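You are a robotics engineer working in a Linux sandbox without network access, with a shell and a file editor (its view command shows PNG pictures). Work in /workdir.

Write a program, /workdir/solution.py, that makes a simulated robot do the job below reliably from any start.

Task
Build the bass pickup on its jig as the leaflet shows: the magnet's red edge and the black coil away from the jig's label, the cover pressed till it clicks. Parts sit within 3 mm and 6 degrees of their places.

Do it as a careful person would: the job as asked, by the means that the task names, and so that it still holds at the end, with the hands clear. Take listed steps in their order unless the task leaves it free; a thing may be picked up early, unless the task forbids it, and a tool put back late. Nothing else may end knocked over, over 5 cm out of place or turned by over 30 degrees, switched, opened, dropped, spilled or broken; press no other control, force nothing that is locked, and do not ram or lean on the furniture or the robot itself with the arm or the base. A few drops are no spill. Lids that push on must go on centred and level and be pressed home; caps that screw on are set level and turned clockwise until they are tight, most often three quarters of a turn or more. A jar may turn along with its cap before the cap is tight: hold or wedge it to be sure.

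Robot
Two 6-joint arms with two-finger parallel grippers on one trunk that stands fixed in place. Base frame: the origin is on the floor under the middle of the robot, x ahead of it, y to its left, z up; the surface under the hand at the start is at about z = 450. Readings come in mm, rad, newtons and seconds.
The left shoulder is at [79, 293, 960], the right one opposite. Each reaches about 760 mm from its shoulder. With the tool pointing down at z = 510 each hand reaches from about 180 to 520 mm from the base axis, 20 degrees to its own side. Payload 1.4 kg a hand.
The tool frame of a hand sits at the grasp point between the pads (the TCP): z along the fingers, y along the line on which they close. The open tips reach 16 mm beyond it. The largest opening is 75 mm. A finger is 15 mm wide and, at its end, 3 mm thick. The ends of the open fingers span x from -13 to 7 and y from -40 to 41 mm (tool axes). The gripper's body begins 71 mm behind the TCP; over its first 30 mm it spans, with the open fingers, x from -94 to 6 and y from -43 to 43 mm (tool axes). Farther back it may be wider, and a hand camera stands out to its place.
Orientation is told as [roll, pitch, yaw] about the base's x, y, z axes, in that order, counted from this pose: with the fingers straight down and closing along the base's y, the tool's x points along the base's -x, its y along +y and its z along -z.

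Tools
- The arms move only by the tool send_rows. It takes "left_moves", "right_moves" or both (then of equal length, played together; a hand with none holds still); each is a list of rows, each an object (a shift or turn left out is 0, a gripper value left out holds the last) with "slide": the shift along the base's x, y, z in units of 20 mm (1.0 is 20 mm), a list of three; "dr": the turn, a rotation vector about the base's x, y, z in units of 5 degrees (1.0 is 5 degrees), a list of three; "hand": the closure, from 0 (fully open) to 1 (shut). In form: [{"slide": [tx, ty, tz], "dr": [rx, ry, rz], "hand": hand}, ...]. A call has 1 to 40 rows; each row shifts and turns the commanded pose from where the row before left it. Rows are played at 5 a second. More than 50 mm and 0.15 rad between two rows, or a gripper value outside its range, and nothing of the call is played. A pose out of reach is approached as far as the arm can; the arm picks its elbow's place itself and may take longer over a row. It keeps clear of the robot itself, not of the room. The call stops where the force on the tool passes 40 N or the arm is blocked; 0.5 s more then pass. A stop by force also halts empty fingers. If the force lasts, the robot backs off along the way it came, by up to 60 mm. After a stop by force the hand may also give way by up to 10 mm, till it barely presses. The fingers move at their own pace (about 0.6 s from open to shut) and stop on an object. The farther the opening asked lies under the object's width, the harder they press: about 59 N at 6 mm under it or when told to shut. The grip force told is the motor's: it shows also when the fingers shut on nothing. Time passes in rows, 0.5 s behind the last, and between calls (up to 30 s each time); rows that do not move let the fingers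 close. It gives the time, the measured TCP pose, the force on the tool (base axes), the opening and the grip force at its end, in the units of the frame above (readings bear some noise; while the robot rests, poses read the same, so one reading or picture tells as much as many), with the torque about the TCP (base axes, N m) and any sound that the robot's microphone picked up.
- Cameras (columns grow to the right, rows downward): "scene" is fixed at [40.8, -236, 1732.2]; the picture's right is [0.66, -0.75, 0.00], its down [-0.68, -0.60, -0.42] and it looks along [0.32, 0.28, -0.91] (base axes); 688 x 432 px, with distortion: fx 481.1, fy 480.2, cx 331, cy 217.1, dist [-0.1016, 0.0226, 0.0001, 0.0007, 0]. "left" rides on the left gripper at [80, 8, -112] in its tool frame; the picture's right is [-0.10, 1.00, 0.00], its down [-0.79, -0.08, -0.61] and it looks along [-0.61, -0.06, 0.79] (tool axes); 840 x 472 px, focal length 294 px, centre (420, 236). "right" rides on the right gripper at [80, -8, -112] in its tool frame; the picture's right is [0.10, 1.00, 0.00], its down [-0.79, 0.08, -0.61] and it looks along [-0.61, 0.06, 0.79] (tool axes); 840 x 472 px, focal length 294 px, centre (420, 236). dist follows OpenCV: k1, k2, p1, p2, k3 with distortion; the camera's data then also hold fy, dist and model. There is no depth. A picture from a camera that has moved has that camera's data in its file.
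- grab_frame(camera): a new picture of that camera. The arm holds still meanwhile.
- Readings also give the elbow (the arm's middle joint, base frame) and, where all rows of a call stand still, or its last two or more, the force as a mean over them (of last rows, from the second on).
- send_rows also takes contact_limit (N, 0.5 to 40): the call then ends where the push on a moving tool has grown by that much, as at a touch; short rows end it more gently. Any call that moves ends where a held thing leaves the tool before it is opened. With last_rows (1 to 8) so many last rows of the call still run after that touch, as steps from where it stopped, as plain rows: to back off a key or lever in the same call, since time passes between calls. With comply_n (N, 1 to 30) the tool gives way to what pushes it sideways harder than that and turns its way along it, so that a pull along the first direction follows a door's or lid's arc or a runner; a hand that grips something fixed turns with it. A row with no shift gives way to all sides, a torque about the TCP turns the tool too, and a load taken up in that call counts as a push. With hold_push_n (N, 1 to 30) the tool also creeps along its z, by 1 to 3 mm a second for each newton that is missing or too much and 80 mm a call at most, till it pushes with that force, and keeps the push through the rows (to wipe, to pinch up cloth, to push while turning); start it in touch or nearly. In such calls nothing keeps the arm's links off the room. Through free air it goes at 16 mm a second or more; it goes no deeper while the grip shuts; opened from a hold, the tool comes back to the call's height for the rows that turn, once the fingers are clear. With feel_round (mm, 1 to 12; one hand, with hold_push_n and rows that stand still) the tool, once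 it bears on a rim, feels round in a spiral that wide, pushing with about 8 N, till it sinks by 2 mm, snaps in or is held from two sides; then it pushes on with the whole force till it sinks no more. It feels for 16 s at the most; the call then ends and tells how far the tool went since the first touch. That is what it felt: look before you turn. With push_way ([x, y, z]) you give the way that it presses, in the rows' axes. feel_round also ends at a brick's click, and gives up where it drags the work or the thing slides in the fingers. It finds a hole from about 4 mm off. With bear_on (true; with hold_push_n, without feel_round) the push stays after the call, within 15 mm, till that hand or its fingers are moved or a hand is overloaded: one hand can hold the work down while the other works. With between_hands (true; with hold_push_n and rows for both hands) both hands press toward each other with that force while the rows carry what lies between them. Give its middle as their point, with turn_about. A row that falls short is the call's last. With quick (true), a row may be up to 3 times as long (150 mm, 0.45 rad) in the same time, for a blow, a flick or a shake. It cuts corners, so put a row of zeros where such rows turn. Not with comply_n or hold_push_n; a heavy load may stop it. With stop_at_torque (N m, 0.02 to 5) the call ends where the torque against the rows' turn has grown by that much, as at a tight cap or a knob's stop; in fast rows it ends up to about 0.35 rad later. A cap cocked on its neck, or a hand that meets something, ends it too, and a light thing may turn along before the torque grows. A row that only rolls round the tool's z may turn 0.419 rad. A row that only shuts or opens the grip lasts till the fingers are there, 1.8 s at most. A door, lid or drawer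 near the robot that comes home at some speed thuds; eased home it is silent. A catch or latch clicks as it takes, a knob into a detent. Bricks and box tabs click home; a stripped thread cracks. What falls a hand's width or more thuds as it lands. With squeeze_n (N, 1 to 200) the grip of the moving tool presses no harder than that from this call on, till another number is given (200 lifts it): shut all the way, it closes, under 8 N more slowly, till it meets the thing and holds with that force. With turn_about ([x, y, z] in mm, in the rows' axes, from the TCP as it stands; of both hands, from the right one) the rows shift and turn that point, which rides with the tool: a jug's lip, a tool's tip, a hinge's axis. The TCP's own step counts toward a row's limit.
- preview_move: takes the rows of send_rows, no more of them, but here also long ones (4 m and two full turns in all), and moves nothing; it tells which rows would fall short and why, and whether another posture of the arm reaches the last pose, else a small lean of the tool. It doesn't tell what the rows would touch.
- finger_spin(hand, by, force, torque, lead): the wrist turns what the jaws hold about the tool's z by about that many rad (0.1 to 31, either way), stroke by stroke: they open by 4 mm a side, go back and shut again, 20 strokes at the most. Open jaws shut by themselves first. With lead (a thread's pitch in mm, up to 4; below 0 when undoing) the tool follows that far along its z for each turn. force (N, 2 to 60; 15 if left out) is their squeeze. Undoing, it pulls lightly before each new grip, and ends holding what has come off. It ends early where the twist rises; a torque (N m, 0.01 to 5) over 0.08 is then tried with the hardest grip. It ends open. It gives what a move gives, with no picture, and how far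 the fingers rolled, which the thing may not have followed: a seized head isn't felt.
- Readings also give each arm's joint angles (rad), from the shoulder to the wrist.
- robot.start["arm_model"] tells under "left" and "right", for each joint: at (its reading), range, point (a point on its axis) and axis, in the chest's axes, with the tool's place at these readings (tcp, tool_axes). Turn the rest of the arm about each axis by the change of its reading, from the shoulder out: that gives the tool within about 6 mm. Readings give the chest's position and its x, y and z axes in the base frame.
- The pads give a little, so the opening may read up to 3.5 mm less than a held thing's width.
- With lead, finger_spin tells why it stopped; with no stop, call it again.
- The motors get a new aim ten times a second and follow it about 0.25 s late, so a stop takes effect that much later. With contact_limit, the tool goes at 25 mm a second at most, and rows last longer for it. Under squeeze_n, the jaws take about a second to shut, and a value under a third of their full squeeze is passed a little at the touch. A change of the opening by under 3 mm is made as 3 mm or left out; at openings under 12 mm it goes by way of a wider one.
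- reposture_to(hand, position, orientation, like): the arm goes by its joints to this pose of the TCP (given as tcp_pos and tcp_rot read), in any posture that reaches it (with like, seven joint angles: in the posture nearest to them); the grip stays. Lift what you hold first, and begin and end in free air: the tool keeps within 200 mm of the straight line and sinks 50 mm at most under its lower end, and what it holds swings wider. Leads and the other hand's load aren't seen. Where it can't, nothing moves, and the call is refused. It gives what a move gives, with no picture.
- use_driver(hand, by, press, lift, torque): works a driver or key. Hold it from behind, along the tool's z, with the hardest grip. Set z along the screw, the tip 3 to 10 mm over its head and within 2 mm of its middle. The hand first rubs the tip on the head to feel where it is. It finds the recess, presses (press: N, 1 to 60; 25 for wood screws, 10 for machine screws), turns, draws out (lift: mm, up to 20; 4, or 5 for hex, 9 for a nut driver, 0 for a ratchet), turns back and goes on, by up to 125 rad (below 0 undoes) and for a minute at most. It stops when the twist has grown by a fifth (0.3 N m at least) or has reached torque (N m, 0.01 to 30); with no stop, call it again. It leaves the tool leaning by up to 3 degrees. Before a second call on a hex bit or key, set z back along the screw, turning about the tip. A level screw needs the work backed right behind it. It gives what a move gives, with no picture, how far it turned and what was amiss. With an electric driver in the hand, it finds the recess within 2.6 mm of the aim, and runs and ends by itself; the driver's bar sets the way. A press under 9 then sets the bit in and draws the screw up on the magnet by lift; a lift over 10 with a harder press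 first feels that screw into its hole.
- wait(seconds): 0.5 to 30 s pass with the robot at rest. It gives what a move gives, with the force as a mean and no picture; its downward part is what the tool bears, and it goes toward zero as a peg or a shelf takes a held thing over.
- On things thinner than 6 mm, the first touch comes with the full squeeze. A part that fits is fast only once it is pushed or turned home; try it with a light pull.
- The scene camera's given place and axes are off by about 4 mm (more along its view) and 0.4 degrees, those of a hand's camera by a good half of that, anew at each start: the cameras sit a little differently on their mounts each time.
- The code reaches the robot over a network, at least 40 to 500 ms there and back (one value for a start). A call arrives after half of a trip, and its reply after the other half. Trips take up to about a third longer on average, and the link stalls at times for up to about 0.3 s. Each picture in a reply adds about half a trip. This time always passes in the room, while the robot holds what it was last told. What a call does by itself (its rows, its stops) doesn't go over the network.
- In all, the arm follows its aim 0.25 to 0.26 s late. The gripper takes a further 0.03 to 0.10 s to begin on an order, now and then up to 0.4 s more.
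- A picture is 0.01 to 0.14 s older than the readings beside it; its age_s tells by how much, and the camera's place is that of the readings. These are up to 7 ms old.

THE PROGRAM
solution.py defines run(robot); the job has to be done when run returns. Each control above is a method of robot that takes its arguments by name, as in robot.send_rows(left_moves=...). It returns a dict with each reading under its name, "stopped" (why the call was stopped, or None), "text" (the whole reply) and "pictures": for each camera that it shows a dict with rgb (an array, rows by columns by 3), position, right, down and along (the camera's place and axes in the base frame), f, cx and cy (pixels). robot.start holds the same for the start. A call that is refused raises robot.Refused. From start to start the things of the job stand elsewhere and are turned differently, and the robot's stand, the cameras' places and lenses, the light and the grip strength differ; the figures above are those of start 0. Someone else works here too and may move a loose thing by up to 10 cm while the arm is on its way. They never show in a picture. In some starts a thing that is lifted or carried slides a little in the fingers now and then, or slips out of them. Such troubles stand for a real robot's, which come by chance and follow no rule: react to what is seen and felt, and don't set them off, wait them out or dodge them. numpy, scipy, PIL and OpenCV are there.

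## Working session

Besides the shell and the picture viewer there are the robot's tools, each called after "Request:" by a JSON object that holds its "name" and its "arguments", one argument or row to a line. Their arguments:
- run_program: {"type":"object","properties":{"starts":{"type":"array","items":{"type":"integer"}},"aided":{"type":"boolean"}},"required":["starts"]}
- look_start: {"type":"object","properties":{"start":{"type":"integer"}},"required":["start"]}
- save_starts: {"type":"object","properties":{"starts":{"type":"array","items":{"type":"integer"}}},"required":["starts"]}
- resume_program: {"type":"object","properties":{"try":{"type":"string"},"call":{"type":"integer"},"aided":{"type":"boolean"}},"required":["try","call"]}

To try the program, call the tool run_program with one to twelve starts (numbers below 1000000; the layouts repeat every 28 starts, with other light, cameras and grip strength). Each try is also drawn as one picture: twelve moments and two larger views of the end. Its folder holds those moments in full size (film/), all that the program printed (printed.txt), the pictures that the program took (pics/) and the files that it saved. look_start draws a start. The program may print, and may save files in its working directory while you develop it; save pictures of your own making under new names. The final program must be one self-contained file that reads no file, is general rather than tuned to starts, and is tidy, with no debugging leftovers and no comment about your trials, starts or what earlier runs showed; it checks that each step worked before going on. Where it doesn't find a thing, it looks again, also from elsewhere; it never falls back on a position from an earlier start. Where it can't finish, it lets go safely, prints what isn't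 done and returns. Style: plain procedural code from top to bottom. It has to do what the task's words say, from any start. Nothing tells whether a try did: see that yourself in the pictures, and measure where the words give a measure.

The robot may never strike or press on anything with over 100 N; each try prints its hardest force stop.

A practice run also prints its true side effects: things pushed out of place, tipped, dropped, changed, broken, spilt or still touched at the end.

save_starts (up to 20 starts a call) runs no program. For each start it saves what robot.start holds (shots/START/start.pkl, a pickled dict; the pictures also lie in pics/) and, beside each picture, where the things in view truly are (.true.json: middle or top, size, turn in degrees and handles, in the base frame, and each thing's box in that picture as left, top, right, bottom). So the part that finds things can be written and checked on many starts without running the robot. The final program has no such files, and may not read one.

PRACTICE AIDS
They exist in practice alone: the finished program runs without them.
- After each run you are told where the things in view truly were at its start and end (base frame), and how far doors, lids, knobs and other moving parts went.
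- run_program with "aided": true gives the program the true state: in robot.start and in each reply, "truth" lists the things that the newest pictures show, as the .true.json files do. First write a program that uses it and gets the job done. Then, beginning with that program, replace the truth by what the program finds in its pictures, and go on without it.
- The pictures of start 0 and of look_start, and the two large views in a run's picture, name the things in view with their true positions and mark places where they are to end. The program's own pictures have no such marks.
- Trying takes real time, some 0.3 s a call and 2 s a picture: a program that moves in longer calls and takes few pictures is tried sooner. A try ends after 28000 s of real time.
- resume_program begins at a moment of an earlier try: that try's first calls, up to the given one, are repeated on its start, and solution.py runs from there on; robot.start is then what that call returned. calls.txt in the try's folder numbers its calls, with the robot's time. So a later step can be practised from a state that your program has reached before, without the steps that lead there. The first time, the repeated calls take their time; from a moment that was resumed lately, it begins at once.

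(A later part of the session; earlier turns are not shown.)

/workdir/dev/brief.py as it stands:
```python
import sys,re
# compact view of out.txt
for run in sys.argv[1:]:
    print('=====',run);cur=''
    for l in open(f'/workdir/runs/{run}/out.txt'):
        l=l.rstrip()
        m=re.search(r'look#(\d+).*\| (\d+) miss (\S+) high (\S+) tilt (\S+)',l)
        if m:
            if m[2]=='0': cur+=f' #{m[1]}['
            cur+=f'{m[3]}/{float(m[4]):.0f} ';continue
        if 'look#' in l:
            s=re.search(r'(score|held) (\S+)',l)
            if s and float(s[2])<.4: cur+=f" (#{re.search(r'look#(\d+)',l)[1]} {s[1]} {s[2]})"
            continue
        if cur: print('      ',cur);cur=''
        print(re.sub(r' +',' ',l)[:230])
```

```bash
cd /workdir && cat src/d_vision.py; cat dev/lib.py dev/hooks.py dev/ed.py
```

```text
# ---------------------------------------------------------------- pictures

FINGER_TIP = 16.0
FINGER_PROFILE = np.array([   # along the tool's z: front edge, back edge, thickness
    [15.9, 5.7, -4.5, 2.9], [0.0, 6.0, -18.6, 5.5], [-14.0, 6.0, -33.0, 8.3],
    [-30.0, 6.5, -50.0, 14.5], [-48.0, 6.5, -90.0, 22.0], [-66.0, 6.5, -94.0, 24.0]])
VIEW_SPREAD = rad([0.07, 0.08, 0.1, 0.12, 0.12, 0.12])
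COARSE, MEDIUM, FINE = 5.6, 2.8, 1.4   # blurs of the edge maps, in pixels


def camera_mount(hand):
    return ARMS[hand]["mount"] @ twist_pose(ARMS[hand]["errors"][12:18])


def place_view(view):
    hand = view["hand"]
    view["joints"] = view["q"] + joint_error(hand, view["q"]) + view["bias"]
    view["tool"] = tool_at(hand, view["joints"])
    view["pose"] = view["tool"] @ camera_mount(hand)


def make_view(hand, picture):
    """A picture with the camera's pose and a mask of the pixels that the gripper leaves free."""
    arm = ARMS[hand]
    view = {"hand": hand, "q": arm["q"], "bias": arm["bias"], "opening": arm["opening"], "f": picture["f"],
            "centre": np.array([picture["cx"], picture["cy"]]) - 0.5, "rgb": picture["rgb"], "image": picture["rgb"]}
    place_view(view)
    z, front, back, thickness = FINGER_PROFILE.T
    hulls = [[(x, j * y, depth) for x, y, depth in ((8, 26, -66), (7, 43, -71), (-40, 45, -90), (30, 22, -110))
              for j in BOTH]]
    hulls += [[(x[k], j * (view["opening"] / 2 + out * thickness[k]), z[k])
               for k in (n, n + 1) for x in (front, back) for out in (0, 1)]
              for n in range(len(z) - 1) for j in BOTH]
    covered = np.zeros(view["rgb"].shape[:2], np.uint8)
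    for hull in hulls:
        pixels = project(view, carry(view["tool"], hull))
        cv2.fillConvexPoly(covered, cv2.convexHull(np.round(pixels).astype(np.int32)), 1)
    view["free"] = cv2.dilate(covered, np.ones((5, 5))) == 0
    view["free"][[0, 1, -2, -1]] = view["free"][:, [0, 1, -2, -1]] = False
    return view


def project(view, points):
    local = (points - view["pose"][:3, 3]) @ view["pose"][:3, :3]
    return local[..., :2] / np.maximum(local[..., 2:], 1.0) * view["f"] + view["centre"]


def sample(image, pixels, *more):
    """Nearest pixels of an image; those outside give its border."""
    columns = np.clip(pixels[..., 0] + 0.5, 0, image.shape[1] - 1).astype(int)
    rows = np.clip(pixels[..., 1] + 0.5, 0, image.shape[0] - 1).astype(int)
    return image[(rows, columns) + more]


def behind_boxes(points, eye, boxes, margin):
    """Which points are hidden from the eye by boxes that are grown by the margin."""
    way = 1 / (eye - points + 1e-9)[:, None]
    first = (boxes[:, :3] - margin - points[:, None]) * way
    second = (boxes[:, 3:] + margin - points[:, None]) * way
    enter, leave = np.minimum(first, second).max(2), np.maximum(first, second).min(2)
    return (leave > np.maximum(enter, 0)).any(1)


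def facing_edges(shape, eye):
    """The shape's edges and the contours of its posts, as seen from a point of its frame."""
    edges = [shape["edges"]]
    for x, y, foot, top, radius in shape["posts"]:
        toward = np.arctan2(eye[1] - y, eye[0] - x)
        wide = np.arccos(min(radius / np.hypot(eye[0] - x, eye[1] - y), 1))
        for angle in (toward - wide, toward + wide):
            spot = x + radius * np.cos(angle), y + radius * np.sin(angle)
            edges.append(line(spot + (foot + 1,), spot + (top - 1,), 1.5))
        if radius == POLE_RADIUS:
            for z, inward, open_end in ((foot, 1, eye[2] < foot), (top, -1, eye[2] > top)):
                edges.append(arc(x, y, z, radius - 0.9) if open_end else
                             arc(x, y, z + 0.6 * inward, radius - 0.2, toward - wide, toward + wide))
            return np.vstack(edges)
    edges = np.vstack(edges)
    return edges[~behind_boxes(edges[:, :3], eye, shape["boxes"], -0.03)]


def in_sight(view, points, but=None):
    """Which points are in the picture and hidden by nothing that is known."""
    clear = sample(view["free"], project(view, points))
    for thing in THINGS.values():
        if thing is not but and clear.any():
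            inward = inv(thing["pose"])
            clear[clear] = ~behind_boxes(carry(inward, points[clear]), carry(inward, view["pose"][:3, 3]),
                                         thing["shape"]["boxes"], 0.3)
    return clear


def visible_edges(view, thing):
    edges = facing_edges(thing["shape"], carry(inv(thing["pose"]), view["pose"][:3, 3]))
    return edges[in_sight(view, carry(thing["pose"], edges[:, :3]), thing)]


def enough_seen(thing, edges):
    """Whether so many edge points are enough for a fit; the fingers leave only few of a held thing's."""
    return len(edges) > (7 if thing is JOB["held"] else 12)


def edge_geometry(view, pose, edges):
    """Pixels and normals of edge points, and how far they move across for a twist of the pose."""
    relative = inv(view["pose"]) @ pose
    points, ways = carry(relative, edges[:, :3]), edges[:, 3:] @ relative[:3, :3].T
    rays = points[:, :2] / points[:, 2:]
    along = ways[:, :2] - rays * ways[:, 2:]
    normals = along[:, ::-1] * [-1, 1] / (norm(along, axis=1)[:, None] + 1e-9)
    slope = np.c_[normals, -(normals * rays).sum(1)] * view["f"] / points[:, 2:] @ relative[:3, :3]
    return rays * view["f"] + view["centre"], normals, np.c_[slope, np.cross(edges[:, :3], slope)]


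def nearest_edges(image, pixels, normals, reach):
    """Distance along each normal to the picture's edge, and the edge's contrast."""
    steps = np.arange(-reach - 1.5, reach + 1.6, 0.5)
    spots = pixels[:, None] + steps[:, None] * normals[:, None]
    profile = 0
    for aside in (-1, 0, 1):
        at = (spots + aside * normals[:, None, ::-1] * [1, -1]).astype(np.float32)
        profile = profile + cv2.remap(image, at[..., 0], at[..., 1], cv2.INTER_CUBIC) / 3
    change = norm((profile[:, 4:] - profile[:, :-4]).reshape(len(pixels), len(steps) - 4, -1), axis=2)
    before, middle, after = change[:, :-2], change[:, 1:-1], change[:, 2:]
    peaks = np.where((middle >= after) & (middle > before), middle, 0)
    best = (np.sqrt(peaks) * np.exp(-(steps[3:-3] / reach) ** 2)).argmax(1)
    a, b, c = (part[np.arange(len(pixels)), best] for part in (before, middle, after))
    fine = 0.25 * np.clip((a - c) / (a - 2 * b + c - 1e-9), -1, 1)
    return steps[3:-3][best] + fine, peaks[np.arange(len(pixels)), best]


def edge_equations(view, pose, edges, reach):
    """Linear equations that would bring the edges onto those of the picture."""
    pixels, normals, slopes = edge_geometry(view, pose, edges)
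    offsets, contrast = nearest_edges(view["image"], pixels, normals, reach)
    return slopes, offsets, contrast ** 2 / (contrast ** 2 + 20 ** 2)


def normal_equations(equations, twist, reach):
    slopes, offsets, weights = equations
    scale = max(0.45, reach / 3.5)
    weights = weights / (1 + ((offsets - slopes @ twist) / scale) ** 2) ** 2 / (3 * scale) ** 2
    return (slopes.T * weights) @ slopes, slopes.T @ (weights * offsets)


def camera_twists(view, pose):
    """How a thing at this pose seems to move with each joint, the camera's mount and the arm's root."""
    inward = inv(pose)
    _, points, axes = arm_chain(view["hand"], view["joints"])
    points, axes = carry(inward, points), axes @ inward[:3, :3].T
    return (-np.c_[np.cross(points, axes), axes].T, -twist_map(inward @ view["pose"]),
            -twist_map(inward @ arm_root(view["hand"])))


def finger_edges(opening):
    """The contours of the open fingers' ends that the camera sees, in the tool frame."""
    z, front, back, thickness = FINGER_PROFILE[:3].T
    edges = []
    for j in BOTH:
        inner, outer = j * opening / 2, j * (opening / 2 + thickness)
        edges += [line((front[k], outer[k], z[k]), (front[k + 1], outer[k + 1], z[k + 1]), 1.5) for k in (0, 1)]
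        edges.append(line((front[0], inner, z[0]), (front[0], outer[0], z[0]), 0.3))
        edges.append(line((back[0], inner, z[0]), (back[1], inner, z[1]), 1.5))
    return np.vstack(edges)


def adjust(views, things, reaches, calibrate=False, looseness=1.0):
    """Fits the poses of things and views, and if asked both arms' errors, to the pictures' edges."""
    for reach in reaches:
        arms = list(ARMS.values())
        known = [np.diag((ERROR_SPREAD * (1 if calibrate else 1e-4)) ** -2.0) for _ in arms]
        known += [np.diag((VIEW_SPREAD * looseness) ** -2.0) for _ in views]
        known += [inv(thing["spread"]) for thing in things]
        away = np.concatenate([(arm["errors"] - USUAL_ERRORS) * calibrate for arm in arms]
                              + [view["bias"] for view in views]
                              + [pose_twist(inv(thing["prior"]) @ thing["pose"]) for thing in things])
        pairs = []
        for v, view in enumerate(views):
            errors = 24 * list(ARMS).index(view["hand"]) + np.arange(24)
            load = gravity_load(view["hand"], view["q"])
            if calibrate and view["opening"] > 60:
                pairs.append((edge_equations(view, view["tool"], finger_edges(view["opening"]), reach + 2),
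                              errors[12:18], camera_twists(view, view["tool"])[1]))
            for t, thing in enumerate(things):
                edges = visible_edges(view, thing)
                if enough_seen(thing, edges):
                    joints, mount, root = camera_twists(view, thing["pose"])
                    columns = np.r_[errors, 48 + 6 * v + np.arange(6), 48 + 6 * (len(views) + t) + np.arange(6)]
                    pairs.append((edge_equations(view, thing["pose"], edges, reach), columns,
                                  np.hstack([joints, joints * load, mount, root, joints, np.eye(6)])))
        prior, step = block_diag(*known), 0 * away
        for _ in range(4):
            matrix, vector = prior.copy(), -prior @ away
            for equations, columns, chain in pairs:
                part, pull = normal_equations(equations, chain @ step[columns], reach)
                matrix[np.ix_(columns, columns)] += chain.T @ part @ chain
                vector[columns] += chain.T @ pull
            step = np.linalg.solve(matrix, vector)
        for arm, change in zip(arms, step[:48].reshape(2, 24)):
            arm["errors"] = arm["errors"] + change * calibrate
        changes = step[48:].reshape(-1, 6)
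        for view, change in zip(views, changes):
            view["bias"] = view["bias"] + change
            place_view(view)
        for thing, change in zip(things, changes[len(views):]):
            thing["pose"] = thing["pose"] @ twist_pose(change)


def edge_maps(view):
    """For each blur, how near each spot lies to an edge of each of eight directions, from 0 to 255."""
    if "maps" not in view:
        logs = cv2.GaussianBlur(np.log(view["rgb"] + np.float32(25)), (0, 0), 0.8)
        across, down = cv2.Sobel(logs, -1, 1, 0, scale=0.125), cv2.Sobel(logs, -1, 0, 1, scale=0.125)
        a, b = (cv2.transform(square, np.ones((1, 3))) for square in (across ** 2 - down ** 2, 2 * across * down))
        slope, angle = np.sqrt(np.hypot(a, b)), np.arctan2(b, a) / 2
        rows, columns = np.indices(slope.shape, np.float32)
        beside = [cv2.remap(slope, columns + s * np.cos(angle), rows + s * np.sin(angle), cv2.INTER_LINEAR)
                  for s in (-1, 1, -3, 3)]
        power = np.maximum(slope - np.minimum(*beside[2:]), 0) ** 2
        strength = 255 * power / (power + 0.02 ** 2) * (view["free"] & (slope >= np.maximum(*beside[:2])))
        ridge = strength > 1
        apart = abs((angle[ridge, None] / np.pi * 8 - np.arange(8, dtype=np.float32) + 4) % 8 - 4)
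        shares = strength[ridge, None] * np.clip(1.6 - 1.25 * apart, 0, 1)
        view["maps"], view["edges"] = {}, strength.astype(np.uint8)
        for blur in (COARSE, MEDIUM, FINE):
            cells = np.zeros([int(size / blur) + 1 for size in slope.shape] + [8], np.float32)
            np.add.at(cells, tuple(((index[ridge] + 0.5) / blur).astype(int) for index in (rows, columns)), shares)
            view["maps"][blur] = np.minimum(cv2.GaussianBlur(cells, (0, 0), 0.95) * (2.6 / blur), 255).astype(np.uint8)
    return view["maps"]


def edge_support(view, poses, edges, blur):
    """For each of many poses, the sum of the picture's support for the edge points, each from 0 to 1."""
    if len(poses) > 1000:
        return np.hstack([edge_support(view, half, edges, blur) for half in np.array_split(poses, 2)])
    relative = (inv(view["pose"]) @ poses)[:, :3].transpose(1, 0, 2).astype(np.float32)
    edges = edges.T.astype(np.float32)
    points, ways = relative[..., :3] @ edges[:3] + relative[..., 3:], relative[..., :3] @ edges[3:]
    rays = points[:2] / points[2]
    along = ways[:2] - rays * ways[2]
    bins = (np.arctan2(along[0], -along[1]) * (8 / np.pi) + 8.5).astype(np.int8) % 8
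    cells = rays * (view["f"] / blur) + np.float32((view["centre"] + 0.5) / blur - 0.5)[:, None, None]
    return sample(edge_maps(view)[blur], cells.transpose(1, 2, 0), bins).sum(1) / 255


def search(views, thing, covariance, blurs=(COARSE, MEDIUM, FINE), count=2500, keep=40):
    """Random search for the thing's pose. Gives the best twist and the share of edges it explains."""
    seen = [(view, visible_edges(view, thing)) for view in views]
    seen = [(view, edges[::1 + len(edges) * len(seen) // 300]) for view, edges in seen if enough_seen(thing, edges)]
    if not seen:
        return np.zeros(6), 0.0
    slopes = np.vstack([edge_geometry(view, thing["pose"], edges)[2] for view, edges in seen])
    stiffness = inv(covariance)
    twists = RNG.normal(size=(count, 6)) @ np.linalg.cholesky(covariance).T
    twists[0] = 0
    for blur in np.repeat(blurs, 3):
        poses = thing["pose"] @ twist_pose(twists)
        scores = sum(edge_support(view, poses, edges, blur) for view, edges in seen) / len(slopes)
        order = np.argsort(0.003 * (twists @ stiffness * twists).sum(1) - scores)[:keep]
        best = twists[order]
        scatter = np.linalg.cholesky(inv(slopes.T @ slopes / len(slopes) * 4 / blur ** 2 + 6 * stiffness))
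        twists = np.vstack([best, np.repeat(best, 15, 0) + RNG.normal(size=(15 * len(best), 6)) @ scatter.T])
    return best[0], scores[order[0]]


def align_view(view, thing, looseness):
    """Corrects the view's pose by a search for a thing whose place is known."""
    joints = camera_twists(view, thing["pose"])[0]
    twist, score = search([view], thing, (joints * (VIEW_SPREAD * looseness) ** 2) @ joints.T)
    if score > 0.35:
        view["bias"] = view["bias"] + np.linalg.solve(joints, twist)
        place_view(view)


# dev: loads src parts into one namespace
import glob,pickle,sys,time,os
def load_src(ns,upto='z'):
    for f in sorted(glob.glob('/workdir/src/*.py')):
        if os.path.basename(f)[0]<=upto: exec(compile(open(f).read(),f,'exec'),ns)
load_src(globals())
np.set_printoptions(precision=2,suppress=True,linewidth=170)
class FakeRobot:
    Refused=KeyError
    def reposture_to(s,**k): raise KeyError
    def preview_move(s,**k): return {'text':''}
def load_survey(run):
    out,st,cams=pickle.load(open(f'/workdir/runs/{run}/survey.pkl','rb'))
    r=FakeRobot();r.start=dict(st,pictures=cams);set_up(r)
    for o in out: o['pic']['rgb']=cv2.imdecode(o['pic']['rgb'],1)
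    return out
def survey_views(run):
    out=load_survey(run);V=[]
    for o in out:
        a=ARMS[o['hand']];a['q']=o['q'];a['opening']=o['opening']
        v=make_view(o['hand'],o['pic']);v['tag']=o['tag'];V.append(v)
    return V
def truth(start):
    import json
    T=[]
    for f in glob.glob(f'/workdir/shots/{start%28}/**/*.true.json',recursive=True):
        d=json.load(open(f));d=d if isinstance(d,list) else d['things']
        for t in d:
            if not any(t['name']==u['name'] and t['centre']==u['centre'] for u in T): T.append(t)
    return T
def overlay(view,things=None,sc=1,crop=None,mask=True,r=1):
    im=view['rgb'][...,::-1].copy();o=np.zeros(2)
    if mask:
        e=cv2.morphologyEx(view['free'].astype(np.uint8),cv2.MORPH_GRADIENT,np.ones((2,2)));im[e>0]=(0,255,0)
    if crop is not None:
        o=np.clip(np.array(crop[:2])-np.array(crop[2:])/2,0,np.array(im.shape[1::-1])-crop[2:]).astype(int);im=im[o[1]:o[1]+crop[3],o[0]:o[0]+crop[2]]
    im=cv2.resize(im,None,fx=sc,fy=sc,interpolation=cv2.INTER_CUBIC if sc>=1 else cv2.INTER_AREA)
    for t in (THINGS.values() if things is None else things):
        e=visible_edges(view,t)
        for p in project(view,carry(t['pose'],e[:,:3])): cv2.circle(im,tuple((((p-o+.5)*sc-.5)*16).astype(int).tolist()),int(12*r),(255,0,255),-1,cv2.LINE_AA,4)
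    return im
def montage(ims,nc,out='/workdir/tmp/a.png'):
    ims=list(ims)
    while len(ims)%nc: ims.append(ims[0]*0)
    cv2.imwrite(out,np.vstack([np.hstack(ims[i:i+nc]) for i in range(0,len(ims),nc)]))
def calibrated(run,tag='cal'):
    V=survey_views(run);T,E,B=pickle.load(open(f'/workdir/tmp/{tag}_{run}.pkl','rb'))
    for n,t in T.items(): t['shape']=SHAPES[t['kind']];THINGS[n]=t
    for h in SIDE: ARMS[h]['errors']=E[h]
    for v,b in zip(V,B): v['bias']=b;place_view(v)
    return V
def save_cal(run,V,tag='cal'): pickle.dump((dict(THINGS),{h:ARMS[h]['errors'] for h in SIDE},[v['bias'] for v in V]),open(f'/workdir/tmp/{tag}_{run}.pkl','wb'))
def ortho_img(V,pose,hx,hy,z,res=.33,grid=10):
    G=np.stack(np.meshgrid(np.arange(-hx,hx,res),np.arange(hy,-hy,-res),[z],indexing='xy'),-1)[:,:,0];G=carry(pose,G)
    A=0;W=1e-9
    for v in V:
        p=project(v,G).astype(np.float32);w=sample(v['free'],p)*(200/norm(G-v['pose'][:3,3],axis=2))**6
        A=A+w[...,None]*tones(v,cv2.remap(v['rgb'],p[...,0],p[...,1],1));W=W+w
    im=np.clip(np.exp(A/W[...,None])*135-10,0,255).astype(np.uint8)[...,::-1].copy()
    for x in np.arange(-200,201,grid):
        for y in np.arange(-200,201,grid): cv2.circle(im,(int((x+hx)/res),int((hy-y)/res)),1 if x or y else 3,(255,0,255),-1)
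    return im
TN={'base plate':'plate','bar magnet':'magnet','black coil':'black coil','cream coil':'cream coil','mounting ring':'ring','pickup cover':'cover'}
def centre(t): return carry(t['pose'],[0,0,{'plate':9.5}.get(t['kind'],t['shape']['size'][2]/2)])
def tilt(t): return np.degrees(np.arccos(t['pose'][2,2]))
def truth_frame(run):
    TT=truth(int(run.split('start')[1]));T={TN[t['name']]:t for t in TT if t['name'] in TN and TN[t['name']] in THINGS}
    B=np.array([centre(THINGS[n])[:2] for n in T]);A=np.array([T[n]['centre'][:2] for n in T])
    a,b=A-A.mean(0),B-B.mean(0);th=np.arctan2((a[:,0]*b[:,1]-a[:,1]*b[:,0]).sum(),(a*b).sum())
    G=shift(*B.mean(0))@spin(2,th)@shift(*-A.mean(0))
    return G,[dict(t,centre=carry(G,t['centre'])) for t in TT]
def load_log(run):
    global LOG,PICS
    f=open(f'/workdir/runs/{run}/log.pkl','rb');LOG=[]
    try:
        while 1: LOG.append(pickle.load(f))
    except (EOFError,pickle.UnpicklingError): pass
    if isinstance(LOG[0],tuple): LOG=LOG[0][0]
    for e in LOG: e['pic'].pop('rgb',0)
    PICS=sorted((p for p in glob.glob(f'/workdir/runs/{run}/pics/*.png') if '/000_' not in p),key=lambda p:int(os.path.basename(p).split('_')[0]))
    JOB.update(held=None,misses=[],clicked=False,robot=None,lost={},setbacks=0);return LOG,None
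def restore(st):
    import copy
    T,A,h=copy.deepcopy(st);THINGS.clear();ARMS.update(A)
    for n,t in T.items(): t['shape']=SHAPES[t['kind']];THINGS[n]=t
    JOB['held']=THINGS[h] if h else None
def log_view(k,after=True):
    e=LOG[k];restore(e['after'] if after and 'after' in e and 'survey' not in e else e['state'])
    v=make_view(e['hand'],dict(e['pic'],rgb=cv2.imread(PICS[k])[...,::-1].copy()))
    if JOB['held']: JOB['held']['pose']=v['tool']@JOB['held']['grip']
    return v
def show(run,ks,nc=2,sc=2,size=(420,280),c=(420,170),**kw):
    load_log(run);ims=[]
    for k in ks:
        im=overlay(log_view(k),sc=sc,crop=c+size,**kw);cv2.putText(im,str(k),(5,25),0,.8,(0,255,255),2);ims.append(im)
    montage(ims,nc)

def trace(*a): pass
def trace2(step,score,pose,n): print(f"{score:.2f}@{nearest_place({'pose':pose},step)[1][2]:.0f}:{n}",end='\n' if nearest_place({'pose':pose},step)[1][2]>17.3 else ' ')
def log_survey(run,last=27,redo=True):
    L,_=load_log(run);V=[log_view(k,False) for k in range(last-27,last+1)]
    JOB.update(L[last].get('job',{'let_go':{}}))
    if redo:
        find_everything(V)
        print(' '.join(f"{n[:7]}:{t['score']:.2f}"+'^'*int(t['freedom'] is PROPPED or t['freedom'] is FALLEN) for n,t in THINGS.items() if 'score' in t and (t['loose'] or n=='rest')))
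    return V
def log_state(run,last):
    load_log(run);restore(LOG[last]['after']);JOB.update(bare=LOG[last]['bare'],robot=FakeRobot(),let_go={},misses=[],setbacks=0)
def desc(T): return f"({T[0,3]:.0f},{T[1,3]:.0f}) yaw{np.degrees(np.arctan2(-T[0,1],T[1,1])):.0f} lean{np.degrees(np.arcsin(-T[2,0])):.0f}"
def plan_text(r): return r and f"{r['hand']} {r['cost']:.1f} {desc(r['pose']@r['approach'])} tip {carry(r['grasp'],[.6,0,16]).round()} skew {np.degrees(norm(pose_twist(inv(r['grasp'])@r['approach'])[3:])):.0f} open {r['opening']:.0f}"
def step_named(n): return next(s for s in STEPS if s['name']==n)
def top_view(run,last,sc=2.4):
    load_log(run);A=LOG[last]['after'][1];V=[]
    for k in range(last-27,last+1):
        v=log_view(k,False)
        for h in SIDE: ARMS[h]['errors']=A[h]['errors']
        place_view(v);V.append(v)
    restore(LOG[last]['after'])
    m=bench_mosaic(V,12);im=cv2.resize(np.clip(np.exp(m)*135-10,0,255).astype(np.uint8)[...,::-1],None,fx=sc,fy=sc)
    for t in THINGS.values():
        for c in box_corners(t['shape']['boxes']):
            if t['kind']!='leaflet': cv2.polylines(im,[cv2.convexHull(((cell_of(carry(t['pose'],c))+.5)*sc).astype(np.int32))],1,(255,0,255) if t['loose'] else (0,200,0),1)
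    return im[::-1,::-1]


# ======== dev hooks
import pickle as _pk, traceback as _tb, copy as _cp, time as _tm, resource as _rs
np.set_printoptions(precision=2,suppress=True,linewidth=200);cv2.setNumThreads(1)
_E=[None,-1];_OUT=[];_FL={}
def _p(*a):
    _OUT.append(f"{JOB['reply']['time_s']:5.0f} "+' '.join(f'{x:.2f}' if isinstance(x,float) else str(x) for x in a))
def _d(t): return np.r_[t[:3],np.degrees(t[3:])].round(1)
def _snap(): return {n:{k:v for k,v in t.items() if k!='shape'} for n,t in THINGS.items()},_cp.deepcopy(ARMS),JOB['held'] and JOB['held']['name']
def _wrap(name,after=None,before=None):
    f=globals()[name]
    def g(*a,**k):
        b=before(*a,**k) if before else None
        r=f(*a,**k)
        if after: after(r,b,*a,**k)
        return r
    globals()[name]=g
def _flush():
    if 'f' not in _FL: _FL['f']=open('log.pkl','wb')
    if _E[0]: _pk.dump(_E[0],_FL['f']);_FL['f'].flush()
    open('out.txt','w').write('\n'.join(_OUT)+'\n')
_make=make_view
def make_view(hand,picture):
    _flush();_E[1]+=1
    if JOB['reply']['time_s']>3000 or JOB['setbacks']>3: raise SystemExit('capped')
    _E[0]=dict(hand=hand,pic={k:v for k,v in picture.items() if k!='rgb'},state=_snap(),t=JOB['reply']['time_s'],job=_cp.deepcopy({k:v for k,v in JOB.items() if k in('misses','let_go','setbacks')}))
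    return _make(hand,picture)
def _look(r,b,hand,sought=None,scope=1.0):
    _E[0].update(after=_snap(),sought=sought and sought['name'],scope=scope,score=r);h=JOB['held']
    _p(f'  look#{_E[1]}','dtool',_d(pose_twist(inv(b[0])@tool_pose(hand)))[:3],*(('score',float(r),'moved',_d(pose_twist(inv(b[1])@sought['pose']))) if sought else ()),
       *(('held',float(h['score']),_d(pose_twist(h['grip']@inv(h['first grip'])))) if h else ()))
_wrap('look',_look,lambda hand,sought=None,scope=1:(tool_pose(hand),sought and sought['pose']))
def _survey(r,b,views):
    _E[0].update(after=_snap(),survey=True,bare=JOB.get('bare'))
    _p(f'SURVEY#{_E[1]}',r,' '.join(f"{n[:7]}:{t['score']:.2f}"+'^'*int(t['freedom'] is PROPPED or t['freedom'] is FALLEN) for n,t in THINGS.items() if 'score' in t and (t['loose'] or n=='rest')))
    bi=[t for t in THINGS.values() if not t['loose'] and t['kind'] in GRIPS]
    if bi: _p(' built',' '.join(f"{t['kind']}:{search(best_views(views,t,6),t,KNOWN,(FINE,),20,4)[1]:.2f}" for t in bi))
_wrap('find_everything',_survey)
_wrap('find_at_place',lambda r,b,views,step:step['name'] in THINGS and THINGS[step['name']]['freedom'] is ON_GUIDES and _p(' at place',b,float(THINGS[step['name']]['score']),_d(nearest_place(THINGS[step['name']],step)[1])),lambda views,step:step['name'] in THINGS and (THINGS[step['name']]['score'].round(2),_d(nearest_place(THINGS[step['name']],step)[1])))
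def _desc(T): return f"({T[0,3]:.0f},{T[1,3]:.0f}) yaw{np.degrees(np.arctan2(-T[0,1],T[1,1])):.0f} lean{np.degrees(np.arcsin(-T[2,0])):.0f}"
_wrap('choose_grasp',lambda r,b,thing,step:_p('PLAN',thing['name'],'EDGE'*is_on_edge(thing)+'FALLEN'*(thing['freedom'] is FALLEN),*((r['hand'],float(r['cost']),_desc(r['pose']@r['approach']),'tip',carry(r['grasp'],[.6,0,16]).round(),'skew',np.degrees(norm(pose_twist(inv(r['grasp'])@r['approach'])[3:])).round(),'open',round(r['opening'])) if r else ('none',))))
_wrap('choose_place',lambda r,b,hand,step:_p(' to',None if r is None else (step['on'],True,_desc(THINGS[step['on']]['pose']@r@inv(JOB['held']['grip'])))))
_wrap('set_down',lambda r,b,hand,spots:_p(' SETDOWN',r,len(spots),b['pose'][:3,3],_desc(b['pose']@inv(b['grip']))),lambda *a:JOB['held'])
_wrap('pick',lambda r,b,thing,plan:_p(' pick',r,'open',ARMS[plan['hand']]['opening'],'off',_d(pose_twist(thing['grip']@plan['grasp'])) if r else ''))
_wrap('enter',lambda r,b,hand,base,offset,step:_p('  enter',r,*((_d(pose_twist(inv(base['pose']@offset)@work_pose(hand))),JOB['reply'][hand+'_wrist_force']) if JOB['held'] else ())),lambda hand,base,offset,step:_FL.update(place=base['pose']@offset))
_wrap('dip',lambda r,b,hand,depth:_p('  dip',r,float(depth),(work_pose(hand)-b)[:3,3],JOB['reply'][hand+'_wrist_force']),lambda hand,depth:work_pose(hand))
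_wrap('draw',lambda r,b,hand,way:_p('  draw',b,'->',_d(pose_twist(inv(_FL['place'])@work_pose(hand))),JOB['reply'][hand+'_wrist_force']),lambda hand,way:_d(pose_twist(inv(_FL['place'])@work_pose(hand))))
_wrap('press',lambda r,b,hand,force:_p('  press',JOB['clicked'],(work_pose(hand)-b)[:3,3],_desc(b),*[f'{f[2]:.0f}N:{p[2]-b[2,3]:.1f}' for f,p in _F[-12:]]),lambda hand,force:(_F.clear(),work_pose(hand))[1])
_F=[]
def trace(count,miss,high,turn,across): _OUT[-1]+=f' | {count} miss {miss:.1f} high {high:.1f} tilt {np.degrees(norm(turn[:2])):.1f}'
_pv={}
def _wr(r,b,hand,tool,opening=None):
    if not r: _p('  refused',hand,_desc(tool),_pv.get('t','')[20:110])
_wrap('within_reach',_wr)
_wrap('place',lambda r,b,*a:_p(' place',r))
_wrap('seated',lambda r,b,thing,step:_p(' SEATED',step['name'],r,b),lambda thing,step:_d(nearest_place(thing,step)[1]))
_wrap('holding',lambda r,b,hand:b and not r and _p(' LOST',b['name'],ARMS[hand]['opening'],JOB['let_go'][b['name']][:3,3]),lambda hand:JOB['held'])
_wrap('reset_commands',None,lambda:JOB['reply']['time_s']>3 and _p('  !!CUT',JOB['reply']['stopped']))
def _snd(r,b,hand,*a,**k):
    _F.append((JOB['reply'][hand+'_wrist_force'],work_pose(hand)[:3,3].round(1).tolist()))
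    for l in JOB['reply']['text'].split('\n'):
        if not l.startswith(('left','right','chest','time','stop')) and l.strip(): _p('  >>',l)
_wrap('play',_snd)
_wrap('recover',None,lambda:_OUT.append('RECOVER '+_tb.format_exc()))
_wrap('find_red_edge',lambda r,b,views,thing:thing['kind']=='magnet' and _p('  red flipped' if b is not thing['pose'] else '  red ok',np.array([np.median([tones_at(v,carry(thing['pose'],line((-30,y,8),(30,y,8))[:,:3]))@[1,-1,0] for v in views]) for y in(-4.2,4.2)])),lambda views,thing:thing['pose'])
_run=run
def run(robot):
    t0=_tm.time();pm=robot.preview_move
    def pv(**k):
        r=pm(**k);_pv['t']=r['text'];return r
    try: robot.preview_move=pv
    except Exception: pass
    try: _run(robot)
    except (Exception,SystemExit): _OUT.append(_tb.format_exc())
    _flush()
    print('real',round(_tm.time()-t0),'cpu',round(_tm.process_time()),'MB',_rs.getrusage(0).ru_maxrss//1000,'seated',sum(map(done,STEPS)),'surveys',sum('SURVEY' in l for l in _OUT),'misses',sum('enter False' in l for l in _OUT),'lost',sum('LOST' in l for l in _OUT),_OUT[-1][-150:] if 'Traceback' in _OUT[-1] else '')
def sub(f,a,b,c=1):
    s=open(f).read()
    assert s.count(a)>=1,(f,a)
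    assert c!=1 or s.count(a)==1,(f,a,s.count(a))
    open(f,'w').write(s.replace(a,b))
def between(f,a,b,new):
    s=open(f).read();i=s.index(a);j=s.index(b,i) if b else len(s)
    open(f,'w').write(s[:i]+new+s[j:])
A,B,C,D,F,P,G,J,H=['/workdir/'+x for x in 'src/a_head.py src/b_arm.py src/c_shapes.py src/d_vision.py src/e_find.py src/f_plan.py src/g_act.py src/h_job.py dev/hooks.py'.split()]
```

```bash
cd /workdir && sed -n 290,378p src/e_find.py; grep -n "PLAN cover" -A14 runs/032_start37/out.txt | cut -c1-200 | head -70
```

```text
        ends = [project(view, carry(thing["pose"], edges[:, :3] + s * 2 * edges[:, 3:])) for s in BOTH]
        cv2.polylines(known, list(np.stack(ends, 1).round().astype(np.int32)), False, 1, 4)
    return known > 0


def stray_edges(view):
    """How dense the edges lie that no known thing accounts for."""
    edge_maps(view)
    edges = view["edges"] / np.float32(255)
    return cv2.GaussianBlur(edges * (edges > 0.4) * ~known_edges(view), (0, 0), 3)


def support_height(spots):
    """The top of the known things at these spots of the bench, counted from the bench."""
    heights = np.zeros(len(spots))
    for thing in [thing for thing in THINGS.values() if thing["kind"] not in ("pole", "leaflet")]:
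        local = carry(inv(thing["pose"]), spots)[:, None, :2]
        boxes = thing["shape"]["boxes"]
        over = ((local > boxes[:, :2]) & (local < boxes[:, 3:5])).all(2)
        heights = np.maximum(heights, (over * (boxes[:, 5] + thing["pose"][2, 3] - BENCH_Z)).max(1))
    return heights


def fit_pole(views, spot, fallen):
    """The best standing or fallen pole near a spot: its score, pose and freedom.

    The score is the share of its edges that are seen, less a doubt for one that has fallen, has been
    missed there before or lies far aside.
    """
    x, y, floor = spot[0], spot[1], support_height(spot[None])[0]
    poses = [on_bench(x, y, 0, floor)]
    if fallen:
        poses = [on_bench(x, y, turn, floor + POLE_RADIUS + 12.5 * np.sin(slope)) @ spin(1, np.pi / 2 - slope)
                 @ shift(z=-12.5) for turn in rad(np.arange(0, 360, 20)) for slope in rad([0, 22]) if slope or turn < 3]
    pole = {"shape": SHAPES["pole"], "pose": poses[0]}
    views = best_views(views, pole, 7)
    if fallen:
        rough = [search(views, dict(pole, pose=pose), spread([3, 3, 3], 1), (MEDIUM,), 40, 4)[1] for pose in poses]
        pole["pose"] = poses[int(np.argmax(rough))]
    for share in (0.6, 0.25):
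        twist, score = search(views, pole, (FALLEN if fallen else STANDING) * share ** 2, (MEDIUM, FINE), 200, 12)
        pole["pose"] = pole["pose"] @ twist_pose(twist)
    middle = carry(pole["pose"], [0, 0, 12.5])
    core = carry(pole["pose"], box_corners(pole["shape"]["boxes"], -3)[0])
    if (score < 0.2 or (core[:, 2] - BENCH_Z < support_height(core) - 1.5).any()
            or not like_steel(views, pole["pose"], [7, 12.5, 18] if fallen else [18, 22], -0.42)):
        score = -np.inf
    score -= 0.08 * fallen + 0.12 * min(sum(norm(middle - miss) < 8 for miss in JOB["misses"]), 3)
    score -= max(abs(middle[1] - THINGS["jig"]["pose"][1, 3]) - 270, 0) / 1000
    return score, pole["pose"], FALLEN if fallen else STANDING


def stray_votes(views, height):
    """How well the views agree, for each cell at this height, on edges that belong to nothing known."""
    weights = [np.sqrt(view_weights(view, height)) for view in views]
    votes = sum(weight * from_above(view, np.minimum(stray_edges(view), 0.15), height)
                for view, weight in zip(views, weights)) / (sum(weights) + 0.3)
    votes = cv2.GaussianBlur(votes, (0, 0), 1)
    votes -= cv2.morphologyEx(votes, cv2.MORPH_OPEN, np.ones((15, 15)))
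    for thing in THINGS.values():
        if thing["kind"] not in ("rack", "rest", "jig"):
            votes[footprint(thing, 10 if thing["kind"] == "leaflet" else 2)] = 0
    return votes


def standing_votes(views, cells):
    """How well the views show a standing pole on each of the cells."""
    edges = facing_edges(SHAPES["pole"], np.array([150, 0, 200]))[::2]
    spots = GRID[cells] + support_height(GRID[cells])[:, None] * UP
    total, weights = np.zeros(len(spots)), np.full(len(spots), 0.3)
    for view in views:
        weight = np.sqrt(view_weights(view, 15))[cells]
        seen = weight > 0.15
        toward = view["pose"][:3, 3] - spots[seen]
        poses = spin(2, np.arctan2(toward[:, 1], toward[:, 0]))
        poses[:, :3, 3] = spots[seen]
        total[seen] += weight[seen] * edge_support(view, poses, edges, FINE) / len(edges)
        weights[seen] += weight[seen]
    votes = np.zeros(GRID.shape[:2])
    votes[cells] = total / weights
    return votes


def best_cells(votes, least, count):
    peaks = np.argwhere((votes == cv2.dilate(votes, np.ones((9, 9)))) & (votes > least))
    return [GRID[i, j] for i, j in sorted(peaks, key=lambda peak: -votes[tuple(peak)])[:count]]


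def loose_poles():
236: 1029 PLAN cover  right 2.06 (312,-215) yaw100 lean5 tip [-10.   0.   7.] skew 0.00 open 74
237- 1040   look#168 dtool [0.3 0.3 0.3] score 0.41 moved [ 0.  0. -0.  0. -0.  0.]
238- 1040  pick False open 73.80 off 
239- 1182 SURVEY#196 True rest:0.77 cover:0.50 ring:0.84
240- 1182  built plate:0.84 magnet:0.00 coil:0.70 coil:0.72 pole:0.49 pole:0.48 pole:0.51 pole:0.53 pole:0.51 pole:0.53 pole:0.56 pole:0.60
241: 1182 PLAN cover  right 2.10 (312,-215) yaw100 lean5 tip [-10.   0.   7.] skew 0.00 open 74
242- 1211   look#197 dtool [0.  1.2 0.2] score 0.42 moved [-0. -0.  0.  0. -0.  0.]
243- 1211  pick False open 73.80 off 
244- 1351 SURVEY#225 True rest:0.77 cover:0.50 ring:0.85
245- 1351  built plate:0.81 magnet:0.00 coil:0.72 coil:0.73 pole:0.48 pole:0.50 pole:0.47 pole:0.55 pole:0.58 pole:0.55 pole:0.54 pole:0.61
246: 1351 PLAN cover  right 2.13 (312,-215) yaw100 lean5 tip [-10.   0.   7.] skew 0.00 open 74
247- 1380   look#226 dtool [ 0.9  1.  -0.1] score 0.42 moved [ 0.  0.  0.  0. -0. -0.]
248- 1380  pick False open 74.40 off 
249- 1522 SURVEY#254 True rest:0.77 cover:0.46 ring:0.83
250- 1522  built plate:0.78 magnet:0.00 coil:0.74 coil:0.74 pole:0.52 pole:0.50 pole:0.53 pole:0.56 pole:0.53 pole:0.50 pole:0.60 pole:0.59
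251: 1522 PLAN cover  right 2.53 (312,-217) yaw100 lean15 tip [-10.   0.   8.] skew 0.00 open 68
252- 1556   look#255 dtool [-0.1  1.   0.1] score 0.43 moved [ 0. -0.  0.  0. -0. -0.]
253- 1556  pick False open 68.20 off 
254-Traceback (most recent call last):
255-  File "solution.py", line 2039, in run
256-    try: _run(robot)
257-         ~~~~^^^^^^^
258-  File "solution.py", line 1955, in run
259-    known = (known or find_everything(survey())) and build_in(steps_left()[0])
260-                                      ~~~~~~^^
261-  File "solution.py", line 1584, in survey
262-    views.append(take_view(hand))
263-                 ~~~~~~~~~^^^^^^
264-  File "solution.py", line 1573, in take_view
265-    return make_view(hand, reply["pictures"][hand])
```

```bash
cd /workdir && python dev/brief.py 032_start49 | cut -c1-220 | tail -120
```

```text
 447 pick True open 8.10 off [-1. 0. -0.1 0. -0.3 0. ]
 447 to ('black coil', True, '(471,-5) yaw-30 lean30')
        #77[1.9/-0 0.6/0 0.5/0 
 470 dip True 5.84 [-1.36 2.08 -7.62] [-0.2, -0.4, 0.2]
        (#80 held 0.00)
 473 enter True [-1.2 0.2 11.4 0.1 0.7 0.1] [1.6, -0.4, 0.0]
 478 place True
 478 SEATED pole in hole 1 of the black coil True [ 0. 0. -0.1 -0. 0.2 0. ]
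 485 PLAN pole 2 right 6.06 (627,-95) yaw15 lean30 tip [ 0. 0. 14.] skew 0.00 open 28
        #83[2.6/-5 
 499 dip True -3.63 [2.15 0.06 2.86] [5.7, 2.9, 0.5]
       2.6/-2  #85[1.5/3 
 506 dip True 1.63 [-5.27 -1.41 -7.06] [-0.8, -0.9, -0.5]
       2.2/-5 
 510 dip True -3.77 [4.82 0.7 5.32] [2.4, 0.9, -0.7]
       1.2/1 
 516 pick True open 7.90 off [1.4 0. 0. 0. 0.4 0. ]
 516 to ('black coil', True, '(473,-31) yaw30 lean30')
        #90[0.5/4 
 535 dip True 2.53 [-0.95 -0.28 -2.87] [-1.4, -0.2, 0.4]
       0.3/1 
 548 dip True 6.47 [-2.35 -1.39 -9.02] [0.8, 0.6, -0.3]
        (#92 held 0.00)
 550 enter True [ 0.5 0.1 12.1 0. 0.1 -0. ] [1.1, 0.2, -0.4]
 556 place True
 556 SEATED pole in hole 2 of the black coil True [ 0. 0.1 0.1 -0.4 -0.1 0. ]
 563 PLAN pole 3 left 1.75 (511,211) yaw90 lean-20 tip [ 0. 0. 15.] skew 0.00 open 28
        #95[1.1/1  #96[0.8/-1 
 583 pick True open 7.90 off [ 0.3 0. -0.9 0. 0. 0. ]
 583 to ('black coil', True, '(480,-41) yaw75 lean-19')
        #99[1.1/-2 0.6/-2 0.5/-2 
 603 dip True 3.27 [-1.01 0.6 -3.52] [3.4, -2.0, 0.3]
        (#102 held 0.00)
 606 enter True [ 0.6 0.6 10. 0.2 -0.8 -0. ] [-3.0, 1.4, 0.1]
 611 place True
 611 SEATED pole in hole 3 of the black coil True [ 0.1 0. 0.7 -0.4 0.7 -0. ]
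 620 PLAN pole 4 right 0.97 (335,-66) yaw-45 lean-5 tip [ 0. 0. 14.] skew 0.00 open 28
        #105[0.8/1  #106[1.6/1 0.4/1 
 643 pick True open 7.90 off [-0. 0. 1. 0. 0.1 0. ]
 643 to ('black coil', True, '(479,-68) yaw-75 lean-5')
        #110[1.0/2 0.6/2 1.2/2 1.0/2 1.0/2 1.1/2 1.0/2 0.7/2 
 674 dip True 7.72 [-2.84 -1.07 -7.49] [1.6, 0.4, 0.1]
        (#118 held 0.00)
 676 enter True [ 0.3 0.3 8.8 -0.1 -0.5 0.1] [-1.1, -1.0, -1.1]
 681 place True
 681 SEATED pole in hole 4 of the black coil True [ 0. 0.1 0.7 -0.4 0.3 0. ]
 690 PLAN pole 5 left 1.25 (380,49) yaw-135 lean-10 tip [ 0. 0. 15.] skew 0.00 open 28
        #121[0.8/-0  #122[2.7/0 1.4/1 0.8/1 
 717 pick True open 7.90 off [-0.1 0. 1.3 0. -0.4 0. ]
 717 to ('cream coil', True, '(451,-10) yaw-150 lean-10')
        #127[0.8/-1 0.4/-1 
 740 dip True 4.82 [-0.58 2.71 -9.93] [-0.5, -0.2, 0.4]
        (#129 held 0.00)
 742 enter True [-0.9 -1.3 8. -0. -0. 0.1] [-0.7, 1.0, -0.8]
 748 place True
 748 SEATED pole in hole 1 of the cream coil True [-0.1 0.1 0.2 0.4 0.1 0. ]
 748 PLAN pole 6 left 1.19 (387,270) yaw-90 lean-10 tip [ 0. 0. 15.] skew 0.00 open 28
        #132[2.0/1  #133[1.0/0 
 769 pick True open 7.90 off [ 0.4 0. 0.4 0. -0.1 0. ]
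 769 to ('cream coil', True, '(451,-29) yaw-150 lean-11')
        #136[2.0/1 0.5/2 
 793 dip True 7.26 [-1.21 2.67 -9.38] [-0.7, -1.1, 0.5]
        (#138 held 0.00)
 796 enter True [ 0.5 -0.3 12.6 -0.1 0.4 0. ] [-3.8, 2.7, 0.5]
 801 place True
 801 SEATED pole in hole 2 of the cream coil True [ 0. -0. 0.3 0.2 0.1 -0. ]
 801 PLAN pole 7 left 1.48 (459,214) yaw-105 lean-15 tip [ 0. 0. 14.] skew 0.00 open 28
        #141[2.1/-0  #142[1.6/-1 0.5/-0 
 823 pick True open 7.90 off [ 0.1 0. -0.4 0. -0.6 0. ]
 823 to ('cream coil', True, '(450,-49) yaw-150 lean-16')
        #146[2.3/1 1.7/2 0.7/2 0.3/2 
 851 dip True 7.71 [-1.66 2.98 -7.26] [-0.1, 0.7, -1.7]
        (#150 held 0.00)
 854 enter True [-0.4 -1. 10.4 -0.3 0.4 0. ] [-1.8, 1.3, -1.0]
 859 place True
 859 SEATED pole in hole 3 of the cream coil True [ 0.1 -0.1 1. 0.3 0.5 -0. ]
 870 PLAN pole 8 FALLEN right 8.11 (263,-37) yaw1 lean-25 tip [ 0. 0. 14.] skew 0.00 open 28
        (#152 score 0.18) #153[1.0/1  #154[1.3/3 
 897 dip False 1.88 [ 0. -0.24 -0.12] [1.4, 1.5, 0.6]
       1.2/3 
 910 dip False 2.00 [-0.4 0.49 0.23] [0.5, 1.0, 1.7]
       1.3/3 1.3/4 
 927 dip False 3.28 [-0.09 0.49 0.08] [3.3, 2.8, 1.7]
 927 pick False open 27.30 off
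 1063 SURVEY#185 True rest:0.77 cover:0.81 ring:0.83 pole 1:0.32^
 1063 built plate:0.06 magnet:0.00 coil:0.00 coil:0.00 pole:0.01 pole:0.06 pole:0.02 pole:0.01 pole:0.00 pole:0.00 pole:0.01
 1099 PLAN pole 1 FALLEN left 3.99 (351,81) yaw-93 lean41 tip [ 0. 0. 14.] skew 0.00 open 28
        #187[2.6/0  #188[6.3/2 2.9/1 1.6/-0 0.9/0 
 1127 pick True open 7.90 off [ 1.2 0. 0.1 0. -2.8 0. ]
 1127 to ('cream coil', True, '(446,-70) yaw-150 lean-27')
        #194[2.1/1 0.4/2 
 1155 dip True 7.79 [-0.86 0.82 -8.38] [-2.7, 3.5, -0.5]
 1158 enter True [-1.8 1.2 18.3 0.3 0.6 0.1] [-1.9, 1.7, 3.8]
 1163 place True
 1163 SEATED pole in hole 4 of the cream coil True [ 0.2 -0. -0. -0.3 0.1 -0. ]
 1174 PLAN cover right 1.84 (329,-156) yaw12 lean5 tip [-10. 0. 7.] skew 0.00 open 74
        #199[0.9/2  #200[0.8/0 
 1193 pick True open 55.70 off [1. 0. 0.4 0. 0.1 0. ]
 1193 to ('plate', True, '(466,-47) yaw90 lean5')
        #203[1.9/1 0.7/2 
 1215 dip True 7.06 [-3.4 -2.16 -8.25] [0.9, -0.1, -0.1]
 1218 enter True [-0.1 0.9 8.6 0.1 0.4 -0. ] [-0.9, 0.3, 3.6]
 1224 place True
 1224 SEATED cover False [ 0.3 -0.3 1.5 0.4 0.1 0.2]
        #208[1.3/-1 
 1251 dip False 10.00 [-1.53 -0.51 -4.34] [1.3, 1.4, 2.7]
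 1262 >> heard: snap
 1266 press True [-0.34 -0.49 -1.24] (466,-35) yaw30 lean10 4N:-0.2 10N:-0.9 12N:-1.1 16N:-1.5 17N:-1.6 20N:-2.6 21N:-2.8 24N:-4.4 28N:-5.0 3N:-1.2
 1271 SEATED cover True [ 0.3 -0.2 -0.1 -0. -0.4 0.2]
 1271 PLAN ring right 6.94 (524,-87) yaw91 lean15 tip [-22. 33. 7.] skew 0.00 open 16
        #211[2.2/1 0.6/1  #213[1.6/1 0.6/1 
 1299 pick True open 7.00 off [ 0.7 0. 1.1 0. -0.4 0. ]
 1299 to ('cover', True, '(433,-63) yaw90 lean15')
        #217[3.2/1 1.2/1 
 1325 dip True 7.25 [-2.53 -1.18 -8.43] [-1.4, -0.8, -0.8]
 1327 draw [-4.3 -4.1 23.8 4.1 -2.3 -0.3] -> [-0.1 1.3 24.6 5.6 -3.6 -0.3] [-2.5, -2.0, -1.2]
 1337 dip True 3.12 [ 0.35 -0.03 -3.54] [1.3, -0.9, -0.9]
 1341 enter True [-0.9 -0.3 15.7 0.2 0.2 0.1] [3.1, 1.3, 1.0]
 1346 place True
 1346 SEATED ring True [-1. 0. 0.7 -0. -0.1 0.1]
```

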